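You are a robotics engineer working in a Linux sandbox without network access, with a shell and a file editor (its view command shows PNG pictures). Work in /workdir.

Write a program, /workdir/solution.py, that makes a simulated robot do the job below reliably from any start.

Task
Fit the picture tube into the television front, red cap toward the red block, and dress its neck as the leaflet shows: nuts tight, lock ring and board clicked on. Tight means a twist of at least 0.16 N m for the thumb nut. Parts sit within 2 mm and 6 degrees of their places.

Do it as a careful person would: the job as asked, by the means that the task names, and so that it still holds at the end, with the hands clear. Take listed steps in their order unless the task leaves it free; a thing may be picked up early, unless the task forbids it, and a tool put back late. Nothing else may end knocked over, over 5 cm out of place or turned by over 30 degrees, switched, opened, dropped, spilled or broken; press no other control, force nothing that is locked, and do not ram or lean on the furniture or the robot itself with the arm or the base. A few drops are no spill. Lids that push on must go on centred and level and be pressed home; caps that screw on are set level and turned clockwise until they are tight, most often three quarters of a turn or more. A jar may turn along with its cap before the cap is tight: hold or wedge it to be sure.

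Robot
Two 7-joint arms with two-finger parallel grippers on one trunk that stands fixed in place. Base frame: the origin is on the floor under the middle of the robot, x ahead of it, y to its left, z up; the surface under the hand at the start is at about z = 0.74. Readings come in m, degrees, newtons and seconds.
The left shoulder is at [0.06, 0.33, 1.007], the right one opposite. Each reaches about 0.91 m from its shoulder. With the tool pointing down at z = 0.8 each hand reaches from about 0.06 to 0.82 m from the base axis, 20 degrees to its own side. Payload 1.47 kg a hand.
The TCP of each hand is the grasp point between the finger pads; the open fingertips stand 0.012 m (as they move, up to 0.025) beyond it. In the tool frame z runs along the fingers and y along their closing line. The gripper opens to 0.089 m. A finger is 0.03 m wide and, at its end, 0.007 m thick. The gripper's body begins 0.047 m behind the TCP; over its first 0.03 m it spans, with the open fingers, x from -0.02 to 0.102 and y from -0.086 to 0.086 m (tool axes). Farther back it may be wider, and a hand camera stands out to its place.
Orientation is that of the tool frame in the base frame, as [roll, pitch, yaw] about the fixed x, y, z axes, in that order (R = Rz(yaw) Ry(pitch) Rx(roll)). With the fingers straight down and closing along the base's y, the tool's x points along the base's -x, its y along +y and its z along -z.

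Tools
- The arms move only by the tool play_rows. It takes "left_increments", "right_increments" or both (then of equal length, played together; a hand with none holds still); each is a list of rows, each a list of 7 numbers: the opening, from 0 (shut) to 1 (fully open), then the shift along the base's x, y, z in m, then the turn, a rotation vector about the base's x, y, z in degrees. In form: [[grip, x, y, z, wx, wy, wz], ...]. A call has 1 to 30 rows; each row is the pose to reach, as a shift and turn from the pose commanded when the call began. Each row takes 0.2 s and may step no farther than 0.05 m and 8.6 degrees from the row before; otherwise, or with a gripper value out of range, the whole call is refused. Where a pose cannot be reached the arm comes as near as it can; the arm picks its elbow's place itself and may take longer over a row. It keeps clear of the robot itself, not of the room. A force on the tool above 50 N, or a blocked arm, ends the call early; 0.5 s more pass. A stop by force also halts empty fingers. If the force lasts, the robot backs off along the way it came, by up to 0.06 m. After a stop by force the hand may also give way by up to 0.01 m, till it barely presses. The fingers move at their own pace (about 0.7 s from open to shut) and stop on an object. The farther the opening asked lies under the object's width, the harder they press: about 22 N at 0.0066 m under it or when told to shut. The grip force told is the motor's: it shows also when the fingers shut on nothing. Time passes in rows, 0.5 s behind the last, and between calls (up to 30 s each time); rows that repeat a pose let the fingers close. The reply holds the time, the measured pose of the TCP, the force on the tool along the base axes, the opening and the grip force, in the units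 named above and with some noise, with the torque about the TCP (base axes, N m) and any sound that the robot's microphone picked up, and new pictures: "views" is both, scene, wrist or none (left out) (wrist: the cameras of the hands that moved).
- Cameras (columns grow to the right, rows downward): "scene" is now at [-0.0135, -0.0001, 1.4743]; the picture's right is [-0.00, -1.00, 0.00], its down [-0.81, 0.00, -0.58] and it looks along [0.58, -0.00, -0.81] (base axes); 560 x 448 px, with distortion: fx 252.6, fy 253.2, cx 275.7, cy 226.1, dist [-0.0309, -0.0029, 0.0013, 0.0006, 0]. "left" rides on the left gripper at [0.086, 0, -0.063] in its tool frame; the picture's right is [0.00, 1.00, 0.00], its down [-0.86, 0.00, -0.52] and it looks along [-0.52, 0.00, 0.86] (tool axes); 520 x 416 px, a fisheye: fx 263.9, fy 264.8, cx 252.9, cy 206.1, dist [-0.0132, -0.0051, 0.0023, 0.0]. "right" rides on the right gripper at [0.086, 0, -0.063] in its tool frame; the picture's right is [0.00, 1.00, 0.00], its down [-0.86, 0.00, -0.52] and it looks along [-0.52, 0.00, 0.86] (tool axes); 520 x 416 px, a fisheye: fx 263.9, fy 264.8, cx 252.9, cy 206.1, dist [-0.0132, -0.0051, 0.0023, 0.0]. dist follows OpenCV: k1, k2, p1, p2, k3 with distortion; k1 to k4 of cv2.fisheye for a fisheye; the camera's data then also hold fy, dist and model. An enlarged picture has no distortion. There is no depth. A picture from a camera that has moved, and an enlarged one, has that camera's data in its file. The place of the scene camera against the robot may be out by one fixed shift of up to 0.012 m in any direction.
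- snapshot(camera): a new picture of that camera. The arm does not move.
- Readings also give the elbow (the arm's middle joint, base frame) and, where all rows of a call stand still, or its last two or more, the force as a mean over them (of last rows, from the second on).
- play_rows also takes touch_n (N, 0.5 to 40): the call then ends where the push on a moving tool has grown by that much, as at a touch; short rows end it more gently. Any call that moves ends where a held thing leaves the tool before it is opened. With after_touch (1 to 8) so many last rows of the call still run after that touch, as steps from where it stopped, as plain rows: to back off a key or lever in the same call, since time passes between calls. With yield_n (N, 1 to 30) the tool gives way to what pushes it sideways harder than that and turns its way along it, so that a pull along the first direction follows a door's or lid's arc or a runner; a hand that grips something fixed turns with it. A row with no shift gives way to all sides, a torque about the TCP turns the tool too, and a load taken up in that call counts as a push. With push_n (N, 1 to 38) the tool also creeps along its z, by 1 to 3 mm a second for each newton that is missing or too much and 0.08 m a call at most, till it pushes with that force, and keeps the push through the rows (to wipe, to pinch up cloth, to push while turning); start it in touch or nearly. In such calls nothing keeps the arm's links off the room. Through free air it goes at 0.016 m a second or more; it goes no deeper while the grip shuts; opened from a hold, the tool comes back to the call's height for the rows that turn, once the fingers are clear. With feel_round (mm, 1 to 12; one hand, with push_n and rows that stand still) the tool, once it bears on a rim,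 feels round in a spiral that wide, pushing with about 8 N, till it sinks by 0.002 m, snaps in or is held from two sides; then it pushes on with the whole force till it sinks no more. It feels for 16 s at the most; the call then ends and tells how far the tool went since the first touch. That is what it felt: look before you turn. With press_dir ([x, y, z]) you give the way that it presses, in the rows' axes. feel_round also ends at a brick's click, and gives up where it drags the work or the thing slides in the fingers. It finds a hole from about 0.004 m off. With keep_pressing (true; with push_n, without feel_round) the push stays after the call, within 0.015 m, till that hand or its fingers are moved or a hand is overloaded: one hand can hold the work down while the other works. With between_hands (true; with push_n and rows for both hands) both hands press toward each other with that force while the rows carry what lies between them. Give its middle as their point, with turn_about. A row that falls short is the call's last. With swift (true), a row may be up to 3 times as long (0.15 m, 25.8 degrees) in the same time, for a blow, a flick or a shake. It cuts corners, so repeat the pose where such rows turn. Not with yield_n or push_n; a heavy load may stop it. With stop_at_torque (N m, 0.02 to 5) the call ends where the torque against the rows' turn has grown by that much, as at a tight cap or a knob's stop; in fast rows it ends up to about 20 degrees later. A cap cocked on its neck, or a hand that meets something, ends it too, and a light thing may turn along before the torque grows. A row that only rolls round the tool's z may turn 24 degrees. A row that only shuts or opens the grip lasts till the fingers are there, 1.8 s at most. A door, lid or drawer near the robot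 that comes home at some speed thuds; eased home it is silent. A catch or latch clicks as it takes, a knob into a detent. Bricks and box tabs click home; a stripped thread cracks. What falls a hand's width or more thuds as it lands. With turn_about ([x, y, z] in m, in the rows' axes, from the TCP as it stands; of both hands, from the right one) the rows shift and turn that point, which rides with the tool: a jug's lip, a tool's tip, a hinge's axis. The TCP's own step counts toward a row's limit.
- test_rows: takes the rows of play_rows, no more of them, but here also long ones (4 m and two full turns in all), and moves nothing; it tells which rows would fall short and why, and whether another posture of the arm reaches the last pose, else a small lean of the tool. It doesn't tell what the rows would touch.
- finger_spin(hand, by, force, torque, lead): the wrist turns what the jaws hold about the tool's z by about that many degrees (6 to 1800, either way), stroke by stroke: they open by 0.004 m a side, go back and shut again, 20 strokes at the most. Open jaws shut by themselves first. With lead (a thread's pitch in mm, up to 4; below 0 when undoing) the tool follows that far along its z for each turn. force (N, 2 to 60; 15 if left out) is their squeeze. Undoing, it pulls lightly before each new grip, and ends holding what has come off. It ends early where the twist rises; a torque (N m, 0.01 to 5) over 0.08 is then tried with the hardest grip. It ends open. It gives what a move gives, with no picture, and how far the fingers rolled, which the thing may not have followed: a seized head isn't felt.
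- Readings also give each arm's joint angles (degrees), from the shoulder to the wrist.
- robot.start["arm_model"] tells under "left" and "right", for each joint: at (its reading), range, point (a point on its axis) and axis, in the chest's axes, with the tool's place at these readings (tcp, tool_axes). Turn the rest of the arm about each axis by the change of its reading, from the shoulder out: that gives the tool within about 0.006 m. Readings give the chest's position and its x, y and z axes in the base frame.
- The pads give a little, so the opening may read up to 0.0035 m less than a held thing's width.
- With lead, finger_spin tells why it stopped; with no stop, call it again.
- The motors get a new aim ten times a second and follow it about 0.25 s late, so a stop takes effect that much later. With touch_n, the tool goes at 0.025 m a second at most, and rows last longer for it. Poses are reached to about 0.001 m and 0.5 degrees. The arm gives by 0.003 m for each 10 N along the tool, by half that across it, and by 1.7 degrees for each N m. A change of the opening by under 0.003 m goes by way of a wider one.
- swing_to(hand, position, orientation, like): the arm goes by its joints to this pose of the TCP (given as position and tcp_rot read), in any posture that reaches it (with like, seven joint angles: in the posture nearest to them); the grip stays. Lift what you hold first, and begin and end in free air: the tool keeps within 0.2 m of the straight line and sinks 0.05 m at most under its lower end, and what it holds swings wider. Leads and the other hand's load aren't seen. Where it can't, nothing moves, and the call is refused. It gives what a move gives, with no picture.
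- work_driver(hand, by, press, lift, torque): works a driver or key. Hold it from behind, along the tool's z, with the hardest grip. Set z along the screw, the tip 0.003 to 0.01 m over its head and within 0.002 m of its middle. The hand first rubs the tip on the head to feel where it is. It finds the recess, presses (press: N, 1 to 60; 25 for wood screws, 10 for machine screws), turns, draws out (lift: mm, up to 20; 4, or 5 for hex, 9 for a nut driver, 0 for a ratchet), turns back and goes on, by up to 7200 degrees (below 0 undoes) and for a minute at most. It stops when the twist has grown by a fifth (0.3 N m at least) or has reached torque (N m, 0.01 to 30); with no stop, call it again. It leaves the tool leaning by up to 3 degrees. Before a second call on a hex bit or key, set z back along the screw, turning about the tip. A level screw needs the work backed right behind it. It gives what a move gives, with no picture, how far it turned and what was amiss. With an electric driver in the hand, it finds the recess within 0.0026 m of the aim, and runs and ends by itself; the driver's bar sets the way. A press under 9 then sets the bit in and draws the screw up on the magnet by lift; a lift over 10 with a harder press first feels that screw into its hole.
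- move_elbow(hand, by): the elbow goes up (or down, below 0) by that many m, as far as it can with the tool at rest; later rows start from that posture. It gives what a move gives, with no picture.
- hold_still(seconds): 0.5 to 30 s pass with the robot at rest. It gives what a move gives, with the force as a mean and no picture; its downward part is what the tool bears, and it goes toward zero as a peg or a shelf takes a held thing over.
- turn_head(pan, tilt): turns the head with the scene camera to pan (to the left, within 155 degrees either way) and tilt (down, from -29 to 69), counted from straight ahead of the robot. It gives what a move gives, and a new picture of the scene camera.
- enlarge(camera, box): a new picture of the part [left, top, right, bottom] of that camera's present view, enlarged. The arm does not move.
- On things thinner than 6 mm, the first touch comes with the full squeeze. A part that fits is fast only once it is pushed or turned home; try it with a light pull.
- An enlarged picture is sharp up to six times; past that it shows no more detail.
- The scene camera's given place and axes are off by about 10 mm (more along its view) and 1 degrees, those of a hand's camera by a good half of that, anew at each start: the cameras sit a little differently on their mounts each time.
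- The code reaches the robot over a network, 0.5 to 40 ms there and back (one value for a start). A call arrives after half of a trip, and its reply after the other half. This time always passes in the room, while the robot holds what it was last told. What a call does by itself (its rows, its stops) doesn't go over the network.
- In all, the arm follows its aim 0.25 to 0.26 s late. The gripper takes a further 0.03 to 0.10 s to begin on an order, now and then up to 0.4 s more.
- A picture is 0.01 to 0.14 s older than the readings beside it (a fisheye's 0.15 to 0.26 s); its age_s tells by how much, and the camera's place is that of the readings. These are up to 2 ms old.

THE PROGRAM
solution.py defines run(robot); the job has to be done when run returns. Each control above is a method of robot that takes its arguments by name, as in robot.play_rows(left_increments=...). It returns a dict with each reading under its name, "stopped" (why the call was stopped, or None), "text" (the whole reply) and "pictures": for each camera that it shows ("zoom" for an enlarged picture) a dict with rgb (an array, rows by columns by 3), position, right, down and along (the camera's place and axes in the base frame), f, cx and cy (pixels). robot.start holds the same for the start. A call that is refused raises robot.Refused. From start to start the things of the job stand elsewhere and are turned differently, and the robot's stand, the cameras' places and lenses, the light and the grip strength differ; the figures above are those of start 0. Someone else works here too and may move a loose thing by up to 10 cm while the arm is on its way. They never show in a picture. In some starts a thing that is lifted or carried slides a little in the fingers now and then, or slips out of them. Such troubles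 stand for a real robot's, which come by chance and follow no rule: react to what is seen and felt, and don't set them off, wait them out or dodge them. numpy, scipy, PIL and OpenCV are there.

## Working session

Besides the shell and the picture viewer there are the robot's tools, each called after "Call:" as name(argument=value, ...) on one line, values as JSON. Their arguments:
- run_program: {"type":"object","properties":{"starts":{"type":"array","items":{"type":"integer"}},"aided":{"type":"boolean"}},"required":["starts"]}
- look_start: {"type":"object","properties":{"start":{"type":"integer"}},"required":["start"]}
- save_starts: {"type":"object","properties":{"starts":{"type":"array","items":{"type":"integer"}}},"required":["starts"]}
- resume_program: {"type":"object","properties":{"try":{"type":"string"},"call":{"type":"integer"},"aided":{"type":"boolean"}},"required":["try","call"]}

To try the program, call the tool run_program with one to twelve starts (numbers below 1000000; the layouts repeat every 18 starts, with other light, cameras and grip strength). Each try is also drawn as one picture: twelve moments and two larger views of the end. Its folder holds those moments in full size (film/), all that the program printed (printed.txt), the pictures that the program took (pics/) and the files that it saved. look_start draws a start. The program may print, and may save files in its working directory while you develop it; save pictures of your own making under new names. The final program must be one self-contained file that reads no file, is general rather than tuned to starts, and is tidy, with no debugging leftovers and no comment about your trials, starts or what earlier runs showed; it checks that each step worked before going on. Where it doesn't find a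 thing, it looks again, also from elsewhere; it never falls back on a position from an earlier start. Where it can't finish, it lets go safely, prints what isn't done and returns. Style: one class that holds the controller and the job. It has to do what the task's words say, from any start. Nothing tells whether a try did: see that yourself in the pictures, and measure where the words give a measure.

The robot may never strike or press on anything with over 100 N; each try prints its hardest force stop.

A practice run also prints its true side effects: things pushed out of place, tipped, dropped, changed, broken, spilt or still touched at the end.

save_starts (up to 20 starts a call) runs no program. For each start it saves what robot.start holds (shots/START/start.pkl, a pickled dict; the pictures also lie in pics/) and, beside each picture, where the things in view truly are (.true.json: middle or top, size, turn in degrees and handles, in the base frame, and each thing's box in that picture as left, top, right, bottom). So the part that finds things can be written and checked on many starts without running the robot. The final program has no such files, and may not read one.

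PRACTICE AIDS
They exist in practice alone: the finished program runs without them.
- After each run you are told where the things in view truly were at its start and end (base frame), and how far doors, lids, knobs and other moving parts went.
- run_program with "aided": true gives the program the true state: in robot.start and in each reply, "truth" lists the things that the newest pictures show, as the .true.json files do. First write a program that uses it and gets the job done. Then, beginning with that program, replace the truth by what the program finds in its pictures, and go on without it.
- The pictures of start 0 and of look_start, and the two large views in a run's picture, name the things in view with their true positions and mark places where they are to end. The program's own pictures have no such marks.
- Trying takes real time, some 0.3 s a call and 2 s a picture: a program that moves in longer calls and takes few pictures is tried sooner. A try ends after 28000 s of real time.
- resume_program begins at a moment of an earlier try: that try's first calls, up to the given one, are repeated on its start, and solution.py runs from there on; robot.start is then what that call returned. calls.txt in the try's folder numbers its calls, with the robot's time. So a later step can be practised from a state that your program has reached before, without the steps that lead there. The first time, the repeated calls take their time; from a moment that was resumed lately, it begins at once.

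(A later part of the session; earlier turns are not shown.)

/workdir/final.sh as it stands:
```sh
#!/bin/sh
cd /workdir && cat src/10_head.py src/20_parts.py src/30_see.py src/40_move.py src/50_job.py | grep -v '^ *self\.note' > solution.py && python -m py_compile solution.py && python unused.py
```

```bash
cd /workdir && sed -n 1,300p src/50_job.py
```

```text
    # ---- Finding the things

    def set_up(self):
        """Finds the mat, the front and the loose parts, then each hand camera's true place on its mount."""
        for _ in range(4):
            view = self.overview()
            self.mat = self.outline_mat(view)
            fronts = [] if self.mat is None else self.search([self.whole_mat(view)], FRONT, 1)
            if not fronts:
                continue
            self.front = seen = fronts[0].pose
            for kind in {kind.name: kind for kind, _ in STEPS}.values():
                self.survey([self.whole_mat(view)], kind)
            if self.calibrate("right"):
                shift = (self.front - seen)[:3, 3]
                self.scene_shift += shift
                self.mat += shift[:2]
                for thing in self.loose:
                    thing.pose = shifted(thing.pose, *shift)
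                if self.calibrate("left"):
                    return
        raise RuntimeError("the cameras give no clear view of the television front on its mat")

    def outline_mat(self, view):
        """The four corners of the mat, or None."""
        mask = cv2.morphologyEx(np.uint8(self.colours(view.rgb, view.rgb)["mat"]), cv2.MORPH_OPEN, np.ones((7, 7)))
        outlines = cv2.findContours(mask, cv2.RETR_EXTERNAL, cv2.CHAIN_APPROX_SIMPLE)[0]
        if not outlines:
            return None
        pixels = cv2.boxPoints(cv2.minAreaRect(max(outlines, key=cv2.contourArea)))
        rays = np.c_[pixels - view.centre, np.full(4, view.focal)] * (view.pose[2, 3] - TABLE) / view.focal
        return apply(view.pose, rays)[:, :2]

    def whole_mat(self, view):
        """An area to search: a view, the middle of what it shows, and how far (mm) that extends."""
        return view, self.mat.mean(0), np.ptp(self.mat, axis=0) / 2 / MM + 120

    def sweep(self):
        """Looks over the mat and its surroundings with the hands' cameras. Returns the areas seen."""
        (near, right), (far, left) = self.mat.min(0), self.mat.max(0)
        areas = []
        for y, x in product(np.linspace(right + 0.04, left - 0.04, 5), (near + 0.06, far - 0.06)):
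            hand = "left" if y > 0 else "right"
            middle = np.array([x, y, self.front[2, 3]])
            self.opening[hand] = FULL_OPENING
            self.go(hand, self.within_reach(hand, frame(*middle + 0.28 * UP, heading(middle - self.shoulder[hand])) @ FLIP))
            areas.append((self.photograph(hand, middle, 170), middle[:2], 150))
        return areas

    def search(self, areas, kind, count):
        """Up to count loose parts of a kind that the areas show. Places that were a letdown before rank lower."""
        hits, things = [], []
        doubts = [(self.front @ seat, 2.0) for fitted, seat in self.fitted if fitted is kind]
        doubts += [(pose, 0.25) for other, pose in self.letdowns if other is kind]
        doubts += [(peg, 0.7) for peg in self.pegs if kind is LOCK]
        for (view, middle, reach), shape in product(areas, [kind] + [YOKE_ON_SIDE] * (kind is YOKE)):
            level = frame(*middle, self.front[2, 3] + kind.rest * MM)
            for pose, score in self.detect(view, shape, level, reach, count=count + len(doubts) + 8):
                score -= sum(doubt for place, doubt in doubts
                             if norm(project(view, pose[:3, 3]) - project(view, place[:3, 3])) < 18)
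                if not self.out_of_bounds(pose):
                    hits.append((self.orient(view, kind, pose), score))
        self.note_search(view, kind, sorted(hits, key=lambda hit: -hit[1]))
        for pose, score in sorted(hits, key=lambda hit: -hit[1]):
            if score > (0.55 if kind.tints else 0.8) and all(gap(pose, thing.pose)[0] > 1.5 * kind.radius for thing in things):
                things.append(SimpleNamespace(kind=kind, pose=pose, upright=False))
        return things[:count]

    def survey(self, areas, kind):
        self.loose = [thing for thing in self.loose if thing.kind is not kind]
        self.loose += self.search(areas, kind, sum(other is kind for other, _ in self.todo))

    def find(self, kind):
        """A loose part of that kind. If none is known, the scene camera and the hands' cameras search by turns."""
        while not any(thing.kind is kind for thing in self.loose):
            if self.searches == 7:
                raise RuntimeError(f"the {kind.name} is not to be found within reach")
            self.survey(self.sweep() if self.searches % 3 == 2 else [self.whole_mat(self.overview())], kind)
            self.searches += 1
        return next(thing for thing in self.loose if thing.kind is kind)

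    def forget(self, thing):
        self.loose = [other for other in self.loose if other is not thing]

    def lose(self, thing):
        """Gives up what is known of a thing and its like, so that they are searched for afresh."""
        self.loose = [other for other in self.loose if other.kind is not thing.kind]

    def locate(self, thing):
        """Looks at a thing from three sides, from above all that stands. Returns its pose, however it lies, or None."""
        place, views = np.r_[thing.pose[:2, 3], self.front[2, 3]], []
        hand = min(HANDS, key=lambda hand: abs(norm(place - self.shoulder[hand]) - 0.45))
        self.opening[hand] = FULL_OPENING
        for twist in (-115, 0, 115):
            stand = frame(*place, heading(place - self.shoulder[hand]) + twist) @ frame(0.06, 0, 0.24) @ FLIP
            self.go(hand, self.within_reach(hand, stand))
            self.play(hand, [self.aim[hand]] * 2)
            views.append(self.photograph(hand, place + np.outer((0, 0.03), UP), thing.kind.height + 50))
        return self.triangulate(views, thing)

    def calibrate(self, hand):
        """Looks at the front from several sides and solves for the camera's mount and the front's pose together.

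        Returns whether the views agree.
        """
        sightings, guess = [], self.front
        for twist, lean, roll, aside in CALIBRATION_VIEWS:
            stand = frame(*guess[:3, 3], heading(guess[:3, 3] - self.shoulder[hand]) + twist, lean, roll)
            self.go(hand, self.within_reach(hand, stand @ frame(0, aside * MM, 0.24) @ FLIP, 20))
            self.play(hand, [self.aim[hand]] * 2)
            reach = 15 if sightings else 45
            view = self.photograph(hand, apply(guess, FRONT.edges[:, :3] * MM), reach)
            greens = 3 * np.maximum(view.rgb[..., [1, 1, 1]] - view.rgb[..., :1], 0)
            pose = self.detect(view, FRONT, guess, reach + 15)[0][0]
            pose = self.fit(SimpleNamespace(**vars(view) | {"rgb": greens}), SILHOUETTE, pose, FREE)[0]
            pose, share = self.fit(view, FRONT, pose, FREE)
            self.note(view, FRONT, guess, 0, pose, share, pose, share, pose)
            if share > 0.75:
                sightings.append((view, self.match(view, FRONT, pose, 2)))
                guess = frame(*pose[:3, 3], heading(pose[:, 0]))
        if len(sightings) < len(CALIBRATION_VIEWS) - 1:
            return False

        def mounted(change):
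            return nudged(self.mount[hand], change[:6])

        def errors(change):
            return 3 * np.concatenate([
                self.misfit(view, view.pose @ inv(view.tool @ mounted(change)) @ nudged(guess, change[6:]), pairs)
                for view, pairs in sightings])

        change = solve(errors, np.diag([10, 10, 10, 1, 1, 1, 20, 20, 10, 0, 0, 5.0]), 15)
        self.note_calibration(hand, change, errors(change) / 3, nudged(guess, change[6:]))
        if np.mean(np.abs(errors(change)) < 3) < 0.85:
            return False
        self.mount[hand], self.front = mounted(change), nudged(guess, change[6:])
        return True

    def track_front(self, hand, near=(0, 0)):
        """Measures the front anew by the stretch of its rim near a place in it: it slides easily.

        The rim shows several parallel edges, so the fit is begun from places an edge's width apart.
        """
        rim = RIM.edges[norm(RIM.edges[:, :2] - near, axis=1) < 135, :3]
        for reach, turn, least_share, lift in ((12, 8, 0.66, 0), (110, 45, 0.55, 0), (110, 45, 0.5, 0.07)):
            if lift:
                self.rise(hand, self.aim[hand][2, 3] + lift, 10.0)
            view = self.photograph(hand, apply(self.front, rim * MM), reach)
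            starts = [self.front, self.detect(view, RIM, self.front, reach, turn, max(1.6, reach / 40))[0][0]]
            fits = [self.fit(view, RIM, start @ frame(x * MM, y * MM), LEVEL)
                    for start in starts for x, y in product((-2.5, 0, 2.5), repeat=2)]
            pose, share = max(fits, key=lambda fit: fit[1] - min(0.1, 0.02 * gap(fit[0], self.front)[0]))
            self.note(view, RIM, self.front, 0, pose, share, pose, share, pose)
            if share > least_share:
                self.front = self.fit(view, RIM, pose, LEVEL)[0]
                return view
        raise RuntimeError("the television front is not to be seen")

    def measure_neck(self, hand):
        """Finds where the tube stands in the front; its ears have some play on the studs."""
        seat, offsets = self.fitted[0][1], []
        for twist in (-45, 45):
            yaw = heading(self.front[:3, 3] - self.shoulder[hand]) + twist
            self.go(hand, self.within_reach(hand, frame(*self.front[:3, 3] + 0.235 * UP, yaw) @ FLIP))
            view = self.track_front(hand)
            tube, share = self.fit(view, TUBE, self.front @ seat, LEVEL)
            offsets += [(inv(self.front @ seat) @ tube)[:3, 3] / MM] if share > 0.4 else []
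        if not offsets:
            raise RuntimeError("the tube is not to be seen in the front")
        self.note_neck(offsets)
        self.neck = np.mean(offsets, axis=0)

    # ---- Handling a part

    def in_front(self, pose):
        return all(np.abs((inv(self.front) @ pose)[:2, 3]) < [0.105, 0.0875])

    def is_on_neck(self, pose):
        return pose[2, 3] > self.front[2, 3] + 0.06 and norm(pose[:2, 3] - self.front[:2, 3]) < 0.012

    def clear_height(self, pose):
        """How high (m) fingertips or a load must be to pass over the neck, if the pose is that of a part near it."""
        around_neck = self.fitted and norm(pose[:2, 3] - self.front[:2, 3]) < 0.05
        return self.front[2, 3] + (NECK_TOP + 12) * MM if around_neck else 0.0

    def above(self, thing, hand, grip):
        """The pose from which the hand sees a thing well, with the fingertips over it and over the neck it is on."""
        kind = thing.kind
        top = max(thing.pose[2, 3] + (kind.height + kind.standoff) * MM, self.clear_height(thing.pose))
        return self.within_reach(hand, shifted(thing.pose @ grip, z=top - thing.pose[2, 3] - kind.hold[2] * MM))

    def approach(self, thing, seats):
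        """Brings a hand over a thing and measures it there.

        Returns the planned move, or None if the thing is not there or may not be standing on its foot.
        """
        kind, seen_by = thing.kind, None
        threaded = self.is_on_neck(thing.pose)
        doubtful = kind.tints and not thing.upright and not threaded
        for _ in range(4):
            move = None if doubtful and not self.on_mat(kind, thing.pose[:2, 3]) else self.plan(thing, seats)
            if move is None:
                break
            above = self.above(thing, move.hand, move.grip)
            distance, angle = gap(self.aim[move.hand], above)
            if seen_by == move.hand and distance < 22 and angle < 25:
                return move
            self.opening[move.hand] = kind.width + 16
            self.go(move.hand, above)
            if threaded:
                return move
            pose = self.look(move.hand, kind, thing.pose, least_share=0.8 if doubtful else 0.5)
            if pose is None or doubtful and tilt(pose) > 7:
                break
            thing.pose, seen_by, self.searches = pose, move.hand, 0
        return None

    def holds(self, hand, kind):
        return -4 < self.width(hand) - kind.width < 2.5

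    def pick(self, thing, move):
        """Grips a thing and lifts it clear. Returns whether it is in the hand."""
        hand, kind, foot = move.hand, thing.kind, thing.pose[2, 3]
        goal, above = thing.pose @ move.grip, self.above(thing, hand, move.grip)
        ground = foot if self.in_front(thing.pose) else min(foot, self.front[2, 3])
        goal = shifted(goal, z=max(0.0, ground + 0.6 * MM - self.fingertips(goal, kind)))
        over = shifted(goal, *(kind.height - kind.hold[2] + 1) * MM * (UP if kind.tints else thing.pose[:3, 2]))
        if kind.rest and abs(foot - self.front[2, 3] - kind.rest * MM) < 2 * MM and not self.in_front(thing.pose):
            peg = shifted(thing.pose, z=-kind.rest * MM)
            self.pegs += [peg] * all(gap(peg, other)[0] > 30 for other in self.pegs)
        thing.upright = False
        self.move(hand, above)
        if not self.move(hand, shifted(over, z=3 * MM), 5.0, rest=1, touch_n=8.0):
            self.descend(hand, [over, goal], 4.0)
        if gap(self.tool(hand), goal)[0] < 2.5:
            self.set_grip(hand, 0)
            if kind.rest:
                # The finger that touches first tips a flat ring; once it is centred, both touch together.
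                self.set_grip(hand, kind.width + 5)
                self.set_grip(hand, 0)
            if self.holds(hand, kind):
                self.load = SimpleNamespace(hand=hand, thing=thing, grip=move.grip, pose=inv(move.grip))
                self.load.pose[[0, 2], 3] = (inv(self.tool(hand)) @ thing.pose)[[0, 2], 3]
                self.rise(hand, goal[2, 3] + max(0.035, self.clear_height(thing.pose) - foot), 6.0)
                if self.holds(hand, kind):
                    return True
        self.release(hand, kind, above[2, 3])
        return False

    def release(self, hand, kind, height):
        self.load = None
        self.set_grip(hand, max(kind.width, self.width(hand)) + 16)
        self.rise(hand, height, 12.0)

    def check_load(self):
        """Measures how the part sits in the fingers. Returns whether it is there, and not too far askew."""
        hand, kind = self.load.hand, self.load.thing.kind
        tool = self.tool(hand)
        pose = self.look(hand, kind, tool @ self.load.pose, expected=True) if self.holds(hand, kind) else None
        if pose is None:
            return False
        self.note_load(self.load.pose, inv(tool) @ pose)
        self.load.pose = inv(tool) @ pose
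        return tilt(self.load.pose @ self.load.grip) < (15 if any(kind.leans) else 7)

    def set_down(self, spot=None):
        """Puts the load down at the spot, or else at a free one near where it was. It may have slid to its very top."""
        hand, thing, grip = self.load.hand, self.load.thing, inv(self.load.pose)
        kind, obstacles = thing.kind, self.obstacles(thing)
        boxes, margin = self.hand_boxes(self.width(hand) + 16), max(25, 15 + kind.height - kind.hold[2]) * MM

        def strain(each):
            return self.strain(hand, each @ grip, boxes, obstacles, 0 if each is spot else 10)

        wished = [spot] if spot is not None and self.on_mat(kind, spot[:2, 3]) else []
        others = (min((free @ frame(yaw=yaw) for yaw in range(0, 360, kind.fits)), key=strain)
                  for free in self.free_spots(thing, (wished[0] if wished else thing.pose)[:2, 3]))
        for each in islice((each for each in chain(wished, others) if strain(each) < np.inf), 4):
            if self.width(hand) < 2:
                break
            if not self.travel(hand, self.within_reach(hand, shifted(each @ grip, z=margin), 5)):
                self.descend(hand, [shifted(each @ grip, z=0.012), shifted(each @ grip, z=-0.004)], 3.0)
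                if self.width(hand) > 2:
                    thing.pose = shifted(each, *(self.tool(hand) @ self.load.pose - each)[:2, 3])
                    self.release(hand, kind, self.tool(hand)[2, 3] + (kind.height + 30) * MM)
                    return
        if self.width(hand) > 2:
            raise RuntimeError(f"there is no room to put the {kind.name} down")
        self.lose(thing)
        self.release(hand, kind, self.aim[hand][2, 3])

    def rescue(self, thing, hemmed_in):
        """Finds out how a thing lies. If it has toppled or is hemmed in, sets it on its foot in a free spot."""
        kind, tried, start = thing.kind, [], thing.pose
        while kind.tints and len(tried) < 6 and any(thing is other for other in self.loose):
            pose = self.locate(thing)
            if pose is None or self.out_of_bounds(pose @ frame(z=kind.height / 2 * MM)):
                break
            thing.pose, thing.upright = pose, pose[2, 2] > 0.985
```

```bash
cd /workdir && sed -n 300,570p src/50_job.py
```

```text
            thing.pose, thing.upright = pose, pose[2, 2] > 0.985
            if thing.upright and not hemmed_in:
                thing.pose = frame(*pose[:3, 3], heading(pose[:, 0]))
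                return
            move = self.plan_righting(thing, tried, 0.5) or self.plan_righting(thing, tried, -6)
            if move is None:
                break
            tried.append(move.tool)
            hemmed_in = not self.turn_up(thing, move)
        self.letdowns.append((kind, start))
        self.lose(thing)

    def turn_up(self, thing, move):
        """Grips a thing as it lies, and sets it down with the hand at another lean. Returns whether it was gripped."""
        hand, kind = move.hand, thing.kind
        self.opening[hand] = move.width + 10
        top = apply(thing.pose, kind.body * MM)[:, 2].max()
        over = shifted(move.tool, z=top + 4 * MM - self.fingertips(move.tool, kind))
        if self.go(hand, self.within_reach(hand, shifted(over, z=0.02), 5)):
            return False
        self.descend(hand, [over, move.tool], 4.0)
        self.set_grip(hand, 0)
        if self.width(hand) < kind.width - 5:
            self.release(hand, kind, over[2, 3] + 0.02)
            return False
        self.load = SimpleNamespace(hand=hand, thing=thing, pose=self.footing(thing, self.tool(hand), move.lean)[0])
        self.rise(hand, over[2, 3] + 0.03, 6.0)
        self.set_down()
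        return True

    def shows_underside(self):
        """Whether the board in the fingers has its brown side up instead of the green one."""
        plate = apply(self.tool(self.load.hand) @ self.load.pose, BOARD.paint[0][1][:, :3] * MM)
        view = self.photograph(self.load.hand, plate, 9)
        red, green, _ = np.median(sample(view.rgb, project(view, plate[None, self.visible(view, plate)]))[0], axis=0)
        return red > green

    def turn_over(self):
        """Passes the load to the other hand, fingertips to fingertips, and sets it down the other way up."""
        holder, kind = self.load.hand, self.load.thing.kind
        empty, = HANDS.keys() - {holder}
        meeting = finger_length(kind.width) + kind.hold[2] - kind.height / 2
        steps = [(150, lean) for lean in range(0, -90, -6)] + [(away, -90) for away in np.geomspace(150, meeting, 12)]
        ways = {hand: [frame(0.38, side * away * MM, TABLE + 0.33, -90 * side, lean) @ FLIP for away, lean in steps]
                for hand, side in HANDS.items()}
        self.opening[empty] = kind.width + 16
        for hand in (holder, empty):
            if self.travel(hand, ways[hand][0]) or self.play(hand, ways[hand]):
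                return self.set_down()
        self.set_grip(empty, 0)
        if self.holds(empty, kind):
            self.load.hand, empty = empty, holder
        self.set_grip(empty, kind.width + 16)
        for hand in (empty, self.load.hand):
            self.play(hand, ways[hand][::-1])
        self.park(empty)
        return self.set_down()

    def resists_pull(self, hand):
        """Whether the load holds fast against a light pull."""
        pressed = self.aim[hand]
        self.move(hand, shifted(pressed, z=(2.5 + 0.3 * self.state[f"{hand}_force"][2]) * MM), 1.0, rest=3)
        return self.state[f"{hand}_force"][2] < -3.5

    def insert(self, seat):
        """Lowers the load onto its seat and presses it home. Returns whether it got there.

        A flat ring stays just high enough for the fingertips to clear the one below; it slides the rest.
        """
        hand, kind = self.load.hand, self.load.thing.kind
        height, dodge = seat[2, 3] / MM, np.zeros(2)
        boxes, obstacles = self.hand_boxes(kind.width), self.obstacles(self.load.thing)

        def tool_at(level, aside=0.0):
            pose = self.front @ shifted(seat, 0, aside * MM, (level - height) * MM) @ inv(self.load.pose)
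            return shifted(pose, *dodge * MM)

        def hover(clearance=HOVER):
            return self.within_reach(hand, tool_at(kind.entry + clearance), 5)

        for attempt in range(6):
            if self.holds(hand, kind) and gap(self.aim[hand], hover())[0] > 8:
                self.travel(hand, hover())
            if not self.check_load():
                return False
            if self.strain(hand, tool_at(height + kind.drop), boxes, obstacles, 2 if kind is COIL else -4) == np.inf:
                return False
            self.track_front(hand, seat[:2, 3] / MM)
            if gap(self.aim[hand], hover())[0] > 8:
                continue
            if self.move(hand, hover(), 4.0) or self.move(hand, hover(3), 2.5, rest=2):
                continue
            way = [tool_at(140, -1.5), tool_at(height + 12, -1.5)] if kind is COIL else [tool_at(kind.entry + 1.5)]
            clear = height + 1.7 + ((self.front @ seat)[2, 3] - self.fingertips(tool_at(height), kind)) / MM
            end = np.clip(clear, height + kind.drop, SLEEVE_TOP - 2) if kind.drop else height
            self.clicked = False
            self.descend(hand, way + [tool_at(end if kind.drop else end - 2 - 0.35 * kind.press)], kind.press)
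            short = (self.tool(hand)[2, 3] - tool_at(end)[2, 3]) / MM
            self.note_insert(kind, short, end - height)
            if kind.snaps and self.clicked:
                return True
            if not self.holds(hand, kind):
                return False
            if (short < 2 and self.resists_pull(hand)) if kind.snaps else short < 1.5:
                return True
            # The next attempt gives way to a push from the side; without one, each goes to another side.
            push = self.state[f"{hand}_force"][:2] + 1.5 * frame(yaw=144 * attempt)[:2, 0]
            dodge = dodge / 2 + (2.0 if kind is COIL else 0.8) * unit(push)
            self.rise(hand, hover()[2, 3], 5.0)
        return False

    def slipped_onto(self, seat):
        """Whether the load has left the fingers over its seat, where they may have shut on something else."""
        hand, kind = self.load.hand, self.load.thing.kind
        self.set_grip(hand, 0)
        place = (inv(self.front) @ self.tool(hand) @ self.load.pose)[:3, 3] / MM
        return (not self.holds(hand, kind) and norm(place[:2] - seat[:2, 3] / MM) < 10 + kind.play
                and (self.width(hand) < 2 or place[2] < kind.entry))

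    def tighten(self, hand, seat):
        """Runs a nut down its stud in long strokes, then goes on in short steps until the twist is there."""
        boxes, obstacles = self.hand_boxes(NUT.width + 10), self.obstacles()
        square = frame(*(self.front @ seat)[:3, 3], heading(self.tool(hand)[:, 0])) @ self.grip(NUT, 0, 0)

        def turned(angle, down):
            return shifted(square @ frame(yaw=-angle), z=-down * MM)

        def last_free(way):
            angle = 0
            while (abs(self.twist(hand, square) + angle + way) < 155
                   and self.room(turned(angle + way, 5), boxes, obstacles)[0] > 5):
                angle += way
            return angle

        first, last = last_free(15), last_free(-15)
        angle = room_to_turn = total = twist = excess = 0.0
        while excess < 0.07:
            if room_to_turn < 10:
                down = min(0.3 + total / 360, 5.3)
                self.opening[hand] = NUT.width + 10
                back = between(self.aim[hand], turned(first, down), 2.0, 22.0, first - angle)
                self.play(hand, [self.aim[hand], *back], swift=True)
                self.set_grip(hand, 0)
                angle, room_to_turn = first, first - last
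            if total > FREE_RUN + 900 or room_to_turn < 10 or not self.holds(hand, NUT):
                raise RuntimeError("a thumb nut does not come tight")
            snug = total > FREE_RUN - 5 or twist > 0.12
            span = 5.0 if twist > 0.18 else 9.0 if snug else min(room_to_turn, FREE_RUN - total)
            stroke = between(turned(angle, down), turned(angle - span, down), turn=9.0 if snug else 22.0, spin=-span)
            stopped = self.play(hand, stroke, **{} if snug else {"swift": True, "stop_at_torque": 0.15})
            if stopped:
                span = span / 2 - wrap(heading(self.tool(hand)[:, 0]) - heading(turned(angle - span / 2, 0)[:, 0]))
            angle, room_to_turn, total = angle - span, 0 if stopped else room_to_turn - span, total + max(span, 1)
            twist = self.state[f"{hand}_moment"][2]
            self.note_stroke(first - last, total, stopped, twist, snug)
            excess += max(0.0, twist - 0.18)
        if total < FREE_RUN / 2:
            raise RuntimeError("a thumb nut binds before it is down")
        print(f"A thumb nut is tight at {twist:.2f} N m.")

    def misplaced(self, hand, kind, seat, reworks):
        """The pose of a part that is off its seat, or else None. Each rework leaves less margin to what is allowed.

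        Studs and neck centre all but the coil. What seems off or is not seen is looked at again from another side.
        """
        for again in (False, True):
            if again:
                around = self.front @ frame(yaw=-np.copysign(40, self.twist(hand, self.aim[hand]))) @ inv(self.front)
                self.travel(hand, self.within_reach(hand, around @ self.aim[hand]))
                self.track_front(hand)
            pose = self.look(hand, on_neck(kind, seat[2, 3] / MM), self.front @ seat, expected=True)
            self.note_placed(self.front @ seat, pose)
            if pose is not None:
                distance, angle = gap(pose, self.front @ seat)
                distance = distance if kind is COIL else (inv(self.front @ seat) @ pose)[2, 3] / MM
                if distance < min(2.0, 1.4 + 0.2 * reworks) and angle < min(6.0, 2.5 + reworks):
                    return None
        return self.front @ seat if pose is None and not reworks else pose

    def fetch(self, kind, seats):
        """Picks up a part of that kind, wherever and however it lies. Returns the move planned for it."""
        misses = 0
        for _ in range(14):
            thing = self.find(kind)
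            move = self.approach(thing, seats)
            if move and self.pick(thing, move):
                return move
            misses += 1
            if not self.is_on_neck(thing.pose):
                if move is None or kind.tints and misses % 3 == 0:
                    self.rescue(thing, hemmed_in=misses % 3 == 0)
            elif misses > 4:
                self.lose(thing)
            elif kind.rest:
                # A ring comes to rest in its seat, or else hangs aslant from the top of the yoke's sleeve.
                thing.pose = shifted(self.front @ seats[0], z=misses % 2 * ((SLEEVE_TOP - 8) * MM - seats[0][2, 3]))
        raise RuntimeError(f"the {kind.name} cannot be picked up")

    def install(self, kind, place):
        """Brings one part of a kind to its place in the front and checks that it sits there. Returns the hand used."""
        seat = frame(*(place + self.neck * (0.5 if kind is COIL else 1.0)) * MM)
        seats = [seat @ frame(yaw=yaw) for yaw in range(0, 360, kind.fits)]
        reworks = 0
        for _ in range(10):
            move = self.fetch(kind, seats)
            thing = self.load.thing
            if kind is COIL:
                self.check_load()
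            if kind is BOARD and self.shows_underside():
                self.turn_over()
                continue
            if move.seat is None:
                self.set_down(move.goal)
                continue
            seated = self.insert(move.seat)
            if not seated and not self.slipped_onto(move.seat):
                self.set_down(thing.pose)
                continue
            thing.pose = self.front @ move.seat
            height = self.above(thing, move.hand, inv(self.load.pose))[2, 3]
            self.load = None
            try:
                if seated and kind is NUT:
                    self.forget(thing)
                    self.tighten(move.hand, move.seat)
            finally:
                self.release(move.hand, kind, height)
            if not seated:
                continue
            thing.pose = None if kind is NUT or kind.snaps else self.misplaced(move.hand, kind, move.seat, reworks)
            if thing.pose is None:
                self.forget(thing)
                self.fitted.append((kind, move.seat))
                return move.hand
            reworks += 1
        raise RuntimeError(f"the {kind.name} does not go into its place")

    def let_go(self):
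        """Puts down what a hand still holds: at a free spot, or else gently on whatever is under it."""
        with suppress(RuntimeError, self.robot.Refused):
            self.set_down(self.load.thing.pose)
        if self.load:
            hand, height = self.load.hand, self.aim[self.load.hand][2, 3]
            self.descend(hand, [shifted(self.aim[hand], z=TABLE - height)], 3.0)
            self.release(hand, self.load.thing.kind, height)

    def run(self):
        try:
            self.set_up()
            while self.todo:
                kind, place = self.todo[0]
                hand = self.install(kind, place)
                self.todo.pop(0)
                if kind is NUT and self.todo[0][0] is not NUT:
                    self.measure_neck(hand)
            print("The television is assembled.")
        except (RuntimeError, ValueError, cv2.error, self.robot.Refused) as problem:
            print(f"Stopped: {problem}. Not done: {', '.join(kind.name for kind, _ in self.todo)}.")
            if self.load:
                self.let_go()
        for hand in HANDS:
            self.park(hand)


def run(robot):
    TelevisionAssembler(robot).run()
```

```bash
cd /workdir && cat x10.py; for r in 038_start13 038_start15; do echo == $r; cat runs/$r/printed.txt | tail -5; grep -n "board" runs/$r/log.txt | head -3; tail -n 45 runs/$r/log.txt | cut -c1-220; done
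```

```text
def ONLY(d):
    d.todo=[STEPS[0],STEPS[15]]
    left={'picture tube':2,'board':3}
    rnd=np.random.default_rng(SEED+int(abs(d.state['left_position'][0]*1e4+d.state['right_position'][1]*1e5)))
    travel,play,inst,ins=d.travel,d.play,d.install,d.insert; arm=[]
    def insert(seat):
        arm[:]=[1] if left.get(d.load.thing.kind.name,0)>0 else []
        return ins(seat)
    def pl(hand,poses,**o):
        if not arm or len(poses)<9: return play(hand,poses,**o)
        arm.clear(); kind=d.load.thing.kind; left[kind.name]-=1
        ks=[k for k in range(2,len(poses)-2) if norm((inv(d.front)@poses[k]@d.load.pose)[:2,3])<(0.17 if kind is TUBE else 0.13)]
        k=rnd.choice(ks[:max(2,len(ks)*2//3)])
        play(hand,poses[:k]); at=inv(d.front)@d.tool(hand)@d.load.pose
        d.opening[hand]=kind.width+8; play(hand,[poses[k-1]]*2+poses[k:k+1]); d.set_grip(hand,0)
        d.p('DROPPED',kind.name,'row %d/%d'%(k,len(poses)),_d(at),'w %.1f'%d.width(hand))
        return 'the held thing left'
    def install(k,p):
        t0=d.state['t']; find=Dev.find
        def limited(kind):
            if d.state['t']>t0+420: raise RuntimeError('enough')
            return find(d,kind)
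        d.find=limited
        h=inst(k,p)
        if k is TUBE: d.measure_neck(h)
        return h
    turn=d.turn_over
    def turn_over(): d.p('TURN OVER'); turn(); d.p('TURNED')
    d.insert,d.play,d.install,d.turn_over=insert,pl,install,turn_over
SEED=0
== 038_start13
Stopped: the board is not to be found within reach. Not done: board.
11:  14.8   search board 1.49 461 610 | 0.81 635 -200 | 0.80 573 229 | 0.79 510 84
52: 198.9 ===== board (0, 0, 180)
53: 198.9 plan board left cost 0.89 tw -79>85 lean 0  0.0s
 262.3   set down at 387.8 546.0 746.6 y132.2 t0.0 tw 68 tilt 0 [12.4, -9.6, 3.8, 120.6, 0.8, 69.0, 67.7]
 267.0   search board 1.24 433 247 | 0.81 634 -214 | 0.78 505 71 | 0.78 483 248 | 0.77 391 123 | 0.77 513 -66
 267.0 plan board right cost 5.25 tw -49>104 lean 0  0.0s
 275.8   see#23 board sc 0.84 kept (-2.45 5.89 0.00 y-22.9 t0.0) 0.38 free (-2.51 -11.81 12.48 y9.2 t28.5) 0.83 FREE @ 438.4 237.9 759.1 y84.5 t28.5
 275.8 plan board right cost 3.51 tw -59>14 lean 0  0.0s
 289.8   see#24 board sc 1.08 kept (8.08 -3.98 4.84 y-1.0 t28.5) 0.32 free (-9.69 3.75 0.44 y5.2 t27.6) 0.81 FREE @ 438.7 238.0 759.6 y178.7 t27.6
 289.8 plan board right cost 3.38 tw 27>104 lean 0  0.0s
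 296.5   see#25 board sc 1.10 kept (8.91 -6.38 5.50 y-20.5 t27.6) 0.36 free (-11.31 3.15 -0.50 y22.9 t28.3) 0.92 FREE @ 438.0 238.0 759.1 y179.0 t28.3
 296.5 plan board right cost 3.36 tw 27>104 lean 0  0.0s
 321.8 DROPPED board row 3/10 -39.7 -73.7 99.9 y-66.1 t19.7 w 0.1
 322.9   set_down w 0.1
 325.5   set down at 438.0 238.0 759.1 y179.0 t28.3 tw 27 tilt 16 [51.0, 46.0, 21.0, 63.3, -32.1, 74.9, -10.7]
 326.6   elbow right [ 51  46  21  63 -32  74 -10] > [ 60  44   4  64 -20  71 -15] 
 334.1   search board 1.11 376 253 | 0.81 634 -214 | 0.78 505 71 | 0.77 391 123 | 0.77 513 -66 | 0.77 612 180
 334.1 plan board right cost 1.03 tw -70>104 lean 0  0.0s
 336.4   elbow right [ 21 -50 -31 132 -24  92  -2] > [-14 -40 -10 134  -7  85 -22] 
 344.1   see#26 board sc 1.14 kept (-2.08 1.36 0.00 y-3.6 t0.0) 0.45 free (0.36 -1.22 1.42 y0.1 t0.5) 0.66 FREE @ 376.0 251.5 748.1 y78.3 t0.5
 344.1 plan board right cost 0.86 tw -73>104 lean 0  0.0s
 366.2 TURN OVER
 367.4   elbow right [ 34  55  45  70 -40  68  92] > [ 49  48  19  72 -16  62  82] 
 407.1   set_down w 26.1
 419.2   set down at 358.4 254.0 746.6 y0.0 t0.0 tw -76 tilt 0 [43.0, -22.5, -30.7, 158.9, -17.0, 41.9, -63.2]
 419.2 TURNED
 419.2 plan board right cost 0.33 tw 27>-76 lean 0  0.0s
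 432.8   see#27 board sc 1.49 kept (0.22 -0.97 0.00 y-0.5 t0.0) 0.76 free (0.11 -0.73 -0.82 y-0.1 t0.8) 0.71  @ 358.6 253.0 746.6 y-0.5 t0.0
 432.8 plan board right cost 0.03 tw 27>14 lean 0  0.0s
 445.1   elbow right [ 40  50  33  74 -28  63 -12] > [ 53  46  13  75 -11  60 -20] 
 450.8   !! right n3  at 465.1 179.0 1007.0 y66.9 t0.2 err [ 0.6 -0.7  0.2] F [0.9, 0.6, -0.3] M [0.01, 0.01, 0.0] w 0.0 J 46 40 10 54 -6 86 -13 thud   []
 450.8 DROPPED board row 12/19 -9.6 -53.1 219.2 y9.6 t0.1 w 0.0
 451.9   set_down w 0.0
 454.6   set down at 358.6 253.0 746.6 y-90.5 t0.0 tw 15 tilt 0 [46.1, 39.8, 10.0, 54.4, -6.3, 86.1, -12.6]
 461.1   search board 0.81 634 -214 | 0.78 505 71 | 0.77 391 123 | 0.77 513 -66
 461.1 plan board right cost 3.93 tw 95>-76 lean 0  0.0s
 468.5   see#28 board sc 0.82 kept (0.59 -15.26 0.00 y5.4 t0.0) 0.31 free (-4.63 3.63 6.78 y-2.2 t8.8) 0.45 FREE @ 632.8 -227.2 753.4 y19.6 t8.8
 487.9   search board 0.78 505 71 | 0.77 513 -66 | 0.77 391 123 | 0.76 630 -153 | 0.56 634 -214
 523.2   search board 0.81 389 125 | 0.81 502 -61 | 0.80 494 250 | 0.80 428 105 | 0.80 570 212 | 0.79 499 69
 523.2 plan board left cost 4.56 tw -86>85 lean 0  0.0s
 534.0   see#29 board sc 0.80 kept (-1.23 -4.52 0.00 y1.5 t0.0) 0.25 free (-0.72 0.58 -2.19 y0.3 t1.7) 0.30 FREE @ 391.6 121.9 744.4 y64.1 t1.7
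 554.2   search board 0.78 505 71 | 0.76 614 190 | 0.76 513 -64 | 0.76 630 -153 | 0.73 460 270 | 0.56 634 -214
 556.2   search board 0.78 505 71 | 0.76 612 180 | 0.76 513 -64 | 0.75 630 -154 | 0.73 458 270 | 0.56 634 -214
 591.7   search board 0.82 502 -61 | 0.81 570 212 | 0.80 494 250 | 0.78 499 69 | 0.78 428 105 | 0.78 501 69
 591.7 plan board left cost 0.43 tw -21>85 lean 0  0.0s
 601.8   see#30 board sc 0.76 kept (19.06 4.68 0.00 y6.1 t0.0) 0.20 free (-9.72 -1.87 9.23 y25.6 t18.2) 0.24 FREE @ 496.2 -53.6 755.9 y149.4 t18.2
 621.0   search board 0.78 505 71 | 0.76 614 190 | 0.76 630 -153 | 0.73 460 270 | 0.56 634 -214 | 0.52 391 123
 621.0 end; cpu 119
== 038_start15
Stopped: the board is not to be found within reach. Not done: board.
12:  14.9   search board 1.56 482 485 | 0.79 540 127 | 0.78 489 160 | 0.78 586 98
67: 329.7 ===== board (0, 0, 180)
68: 329.7 plan board left cost 0.51 tw 41>-90 lean 0  0.0s
 156.3   search picture tube 0.93 384 -222 | 0.71 532 218 | 0.67 493 46 | 0.58 766 619 | 0.48 565 -317
 156.3 plan picture tube left cost 0.23 tw -32>60 lean 0  0.0s
 162.7   see#13 picture tube sc 0.58 kept (10.22 -3.08 0.00 y83.2 t0.0) 0.16 free (1.21 4.17 -17.67 y-0.3 t0.9) 0.20 FREE @ 385.3 -227.8 729.6 y21.6 t0.9
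 177.2   search picture tube 0.71 532 213 | 0.68 388 -222 | 0.65 575 27 | 0.57 766 619 | 0.48 565 -317 | 0.35 384 12
 211.4   search picture tube 1.01 480 -234 | 1.00 518 206 | 0.96 537 -74 | 0.93 475 -256 | 0.82 599 -24 | 0.75 502 216
 211.4 plan picture tube right cost 0.99 tw -39>76 lean 0  0.0s
 220.3   see#14 picture tube sc 0.70 kept (-9.07 -22.92 0.00 y48.0 t0.0) 0.14 free (4.31 -0.62 9.36 y1.7 t7.7) 0.14  @ 456.2 -226.5 747.2 y-38.4 t0.0
 232.2   search picture tube 0.71 532 218 | 0.70 374 -217 | 0.66 575 27 | 0.57 766 619 | 0.51 565 -317 | 0.36 384 17
 233.6   search picture tube 0.71 532 218 | 0.70 374 -217 | 0.66 575 27 | 0.57 766 619 | 0.51 565 -317 | 0.36 384 17
 267.9   search picture tube 1.00 518 206 | 0.94 537 -78 | 0.91 480 -275 | 0.77 480 -234 | 0.76 609 -10 | 0.75 502 216
 267.9 plan picture tube left cost 0.28 tw 27>-60 lean 0  0.0s
 273.0   see#15 picture tube sc 0.96 kept (1.63 3.06 0.00 y0.4 t0.0) 0.19 free (0.41 13.82 18.63 y-4.5 t25.9) 0.89 FREE @ 510.8 190.9 765.9 y158.0 t25.9
 273.0 plan picture tube left cost 0.20 tw 44>-30 lean 0  0.0s
 283.5   see#16 picture tube sc 1.03 kept (-5.49 -26.05 12.64 y-2.8 t25.9) 0.19 free (3.73 29.08 -0.50 y3.3 t26.1) 1.00 FREE @ 511.0 190.9 765.4 y158.1 t26.1
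 283.5 plan picture tube left cost 0.17 tw 44>-30 lean 0  0.0s
 305.5   elbow left [  0  11  -1 108  25  72  25] > [  0  11  -1 108  25  72  25] 
 310.8   see#17 picture tube sc 1.21 kept (-1.47 -4.46 0.00 y-2.7 t0.0) 0.58 free (-0.74 -1.37 -0.82 y0.2 t2.9) 0.85 FREE @ 500.2 54.1 780.4 y55.1 t3.0
 310.8   load change (-2.28 -5.80 -0.82 y-2.5 t2.9) w 22.2 F 27.9
 310.8   see#18 television front sc 0.00 kept (-0.23 -0.15 0.00 y0.0 t0.0) 0.88 free (0.00 0.00 0.00 y0.0 t0.0) 0.88 FREE @ 495.2 58.9 747.2 y57.8 t0.0
 319.3   insert picture tube left -0.46 drop 0.0 clicked False F [-0.3, 0.6, -4.6]
 322.7   see#19 picture tube sc 1.27 kept (1.21 -0.04 0.00 y0.1 t0.0) 0.90 free (-0.00 0.01 -0.39 y-0.0 t0.1) 0.91  @ 495.9 59.9 751.2 y57.9 t0.0
 322.7   PLACED (1.21 -0.04 0.00 y0.1 t0.0)
 325.6   see#20 television front sc 0.00 kept (-0.03 -0.10 0.00 y-0.0 t0.0) 0.98 free (0.00 -0.00 0.00 y0.0 t0.0) 0.98 FREE @ 495.3 58.8 747.2 y57.8 t0.0
 329.7   see#21 television front sc 0.00 kept (0.50 0.19 0.00 y0.0 t0.0) 0.99 free (-0.00 0.00 0.00 y0.0 t0.0) 0.99 FREE @ 495.4 59.3 747.2 y57.8 t0.0
 329.7 neck [[0.98, 0.05, 0.0], [0.86, 0.14, 0.0]]
 329.7 ===== board (0, 0, 180)
 329.7 plan board left cost 0.51 tw 41>-90 lean 0  0.0s
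 335.2   see#22 board sc 1.43 kept (8.19 4.86 0.00 y0.5 t0.0) 0.69 free (0.72 0.01 -1.03 y0.4 t1.2) 0.79 FREE @ 480.9 473.0 746.2 y-117.6 t1.2
 335.2 plan board left cost 0.52 tw 43>-90 lean 0  0.0s
 354.1   !! left n3  at 494.2 103.2 1005.7 y-102.7 t0.3 err [ 0.2  0.4 -0.7] F [0.5, 0.3, 0.2] M [0.03, 0.03, -0.02] w 34.0 J 21 2 6 108 -0 70 -75 thud   []
 355.6 DROPPED board row 30/39 51.0 33.0 217.9 y27.2 t0.4 w 0.1
 356.7   set_down w 0.1
 359.4   set down at 480.9 473.0 746.2 y-117.6 t1.2 tw -75 tilt 0 [21.3, 2.4, 6.5, 107.8, -0.4, 69.5, -74.8]
 365.1   search board 0.79 539 183 | 0.79 402 29 | 0.77 506 -37
 367.1   search board 0.79 539 183 | 0.78 402 29 | 0.77 506 -37
 401.8   search board 0.94 543 174 | 0.88 536 180 | 0.82 591 94 | 0.81 506 -42 | 0.81 569 -141 | 0.81 476 -18
 401.8 plan board left cost 3.93 tw -55>-0 lean 0  0.0s
 410.4   see#23 board sc 0.79 kept (-8.11 4.60 0.00 y-7.3 t0.0) 0.26 free (-0.09 -6.04 6.19 y3.3 t21.6) 0.39 FREE @ 535.0 170.4 753.4 y13.2 t21.6
 428.9   search board 0.78 402 29 | 0.78 506 -37 | 0.54 539 183
 430.9   search board 0.78 400 27 | 0.78 506 -37 | 0.54 539 183
 465.7   search board 0.83 591 92 | 0.83 506 -42 | 0.81 401 26 | 0.81 429 5 | 0.81 483 160 | 0.80 569 -141
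 465.7 plan board left cost 4.18 tw 83>-0 lean 0  0.0s
 473.9   see#24 board sc 0.74 kept (2.41 4.96 0.00 y-0.8 t0.0) 0.26 free (0.72 -6.19 5.04 y1.1 t7.2) 0.29 FREE @ 589.5 95.0 752.3 y149.2 t7.2
 492.9   search board 0.79 402 29 | 0.78 506 -37 | 0.54 539 183
 492.9 end; cpu 80
```

```bash
cd /workdir && cp -r src src_038 && ./final.sh && wc -l solution.py && tail -5 solution.py && df -h . | tail -1
```

```text
1503 lines, longest 127
1503 solution.py
            self.park(hand)


def run(robot):
    TelevisionAssembler(robot).run()
/dev/vda        252G  3.2G   78G   4% /
```

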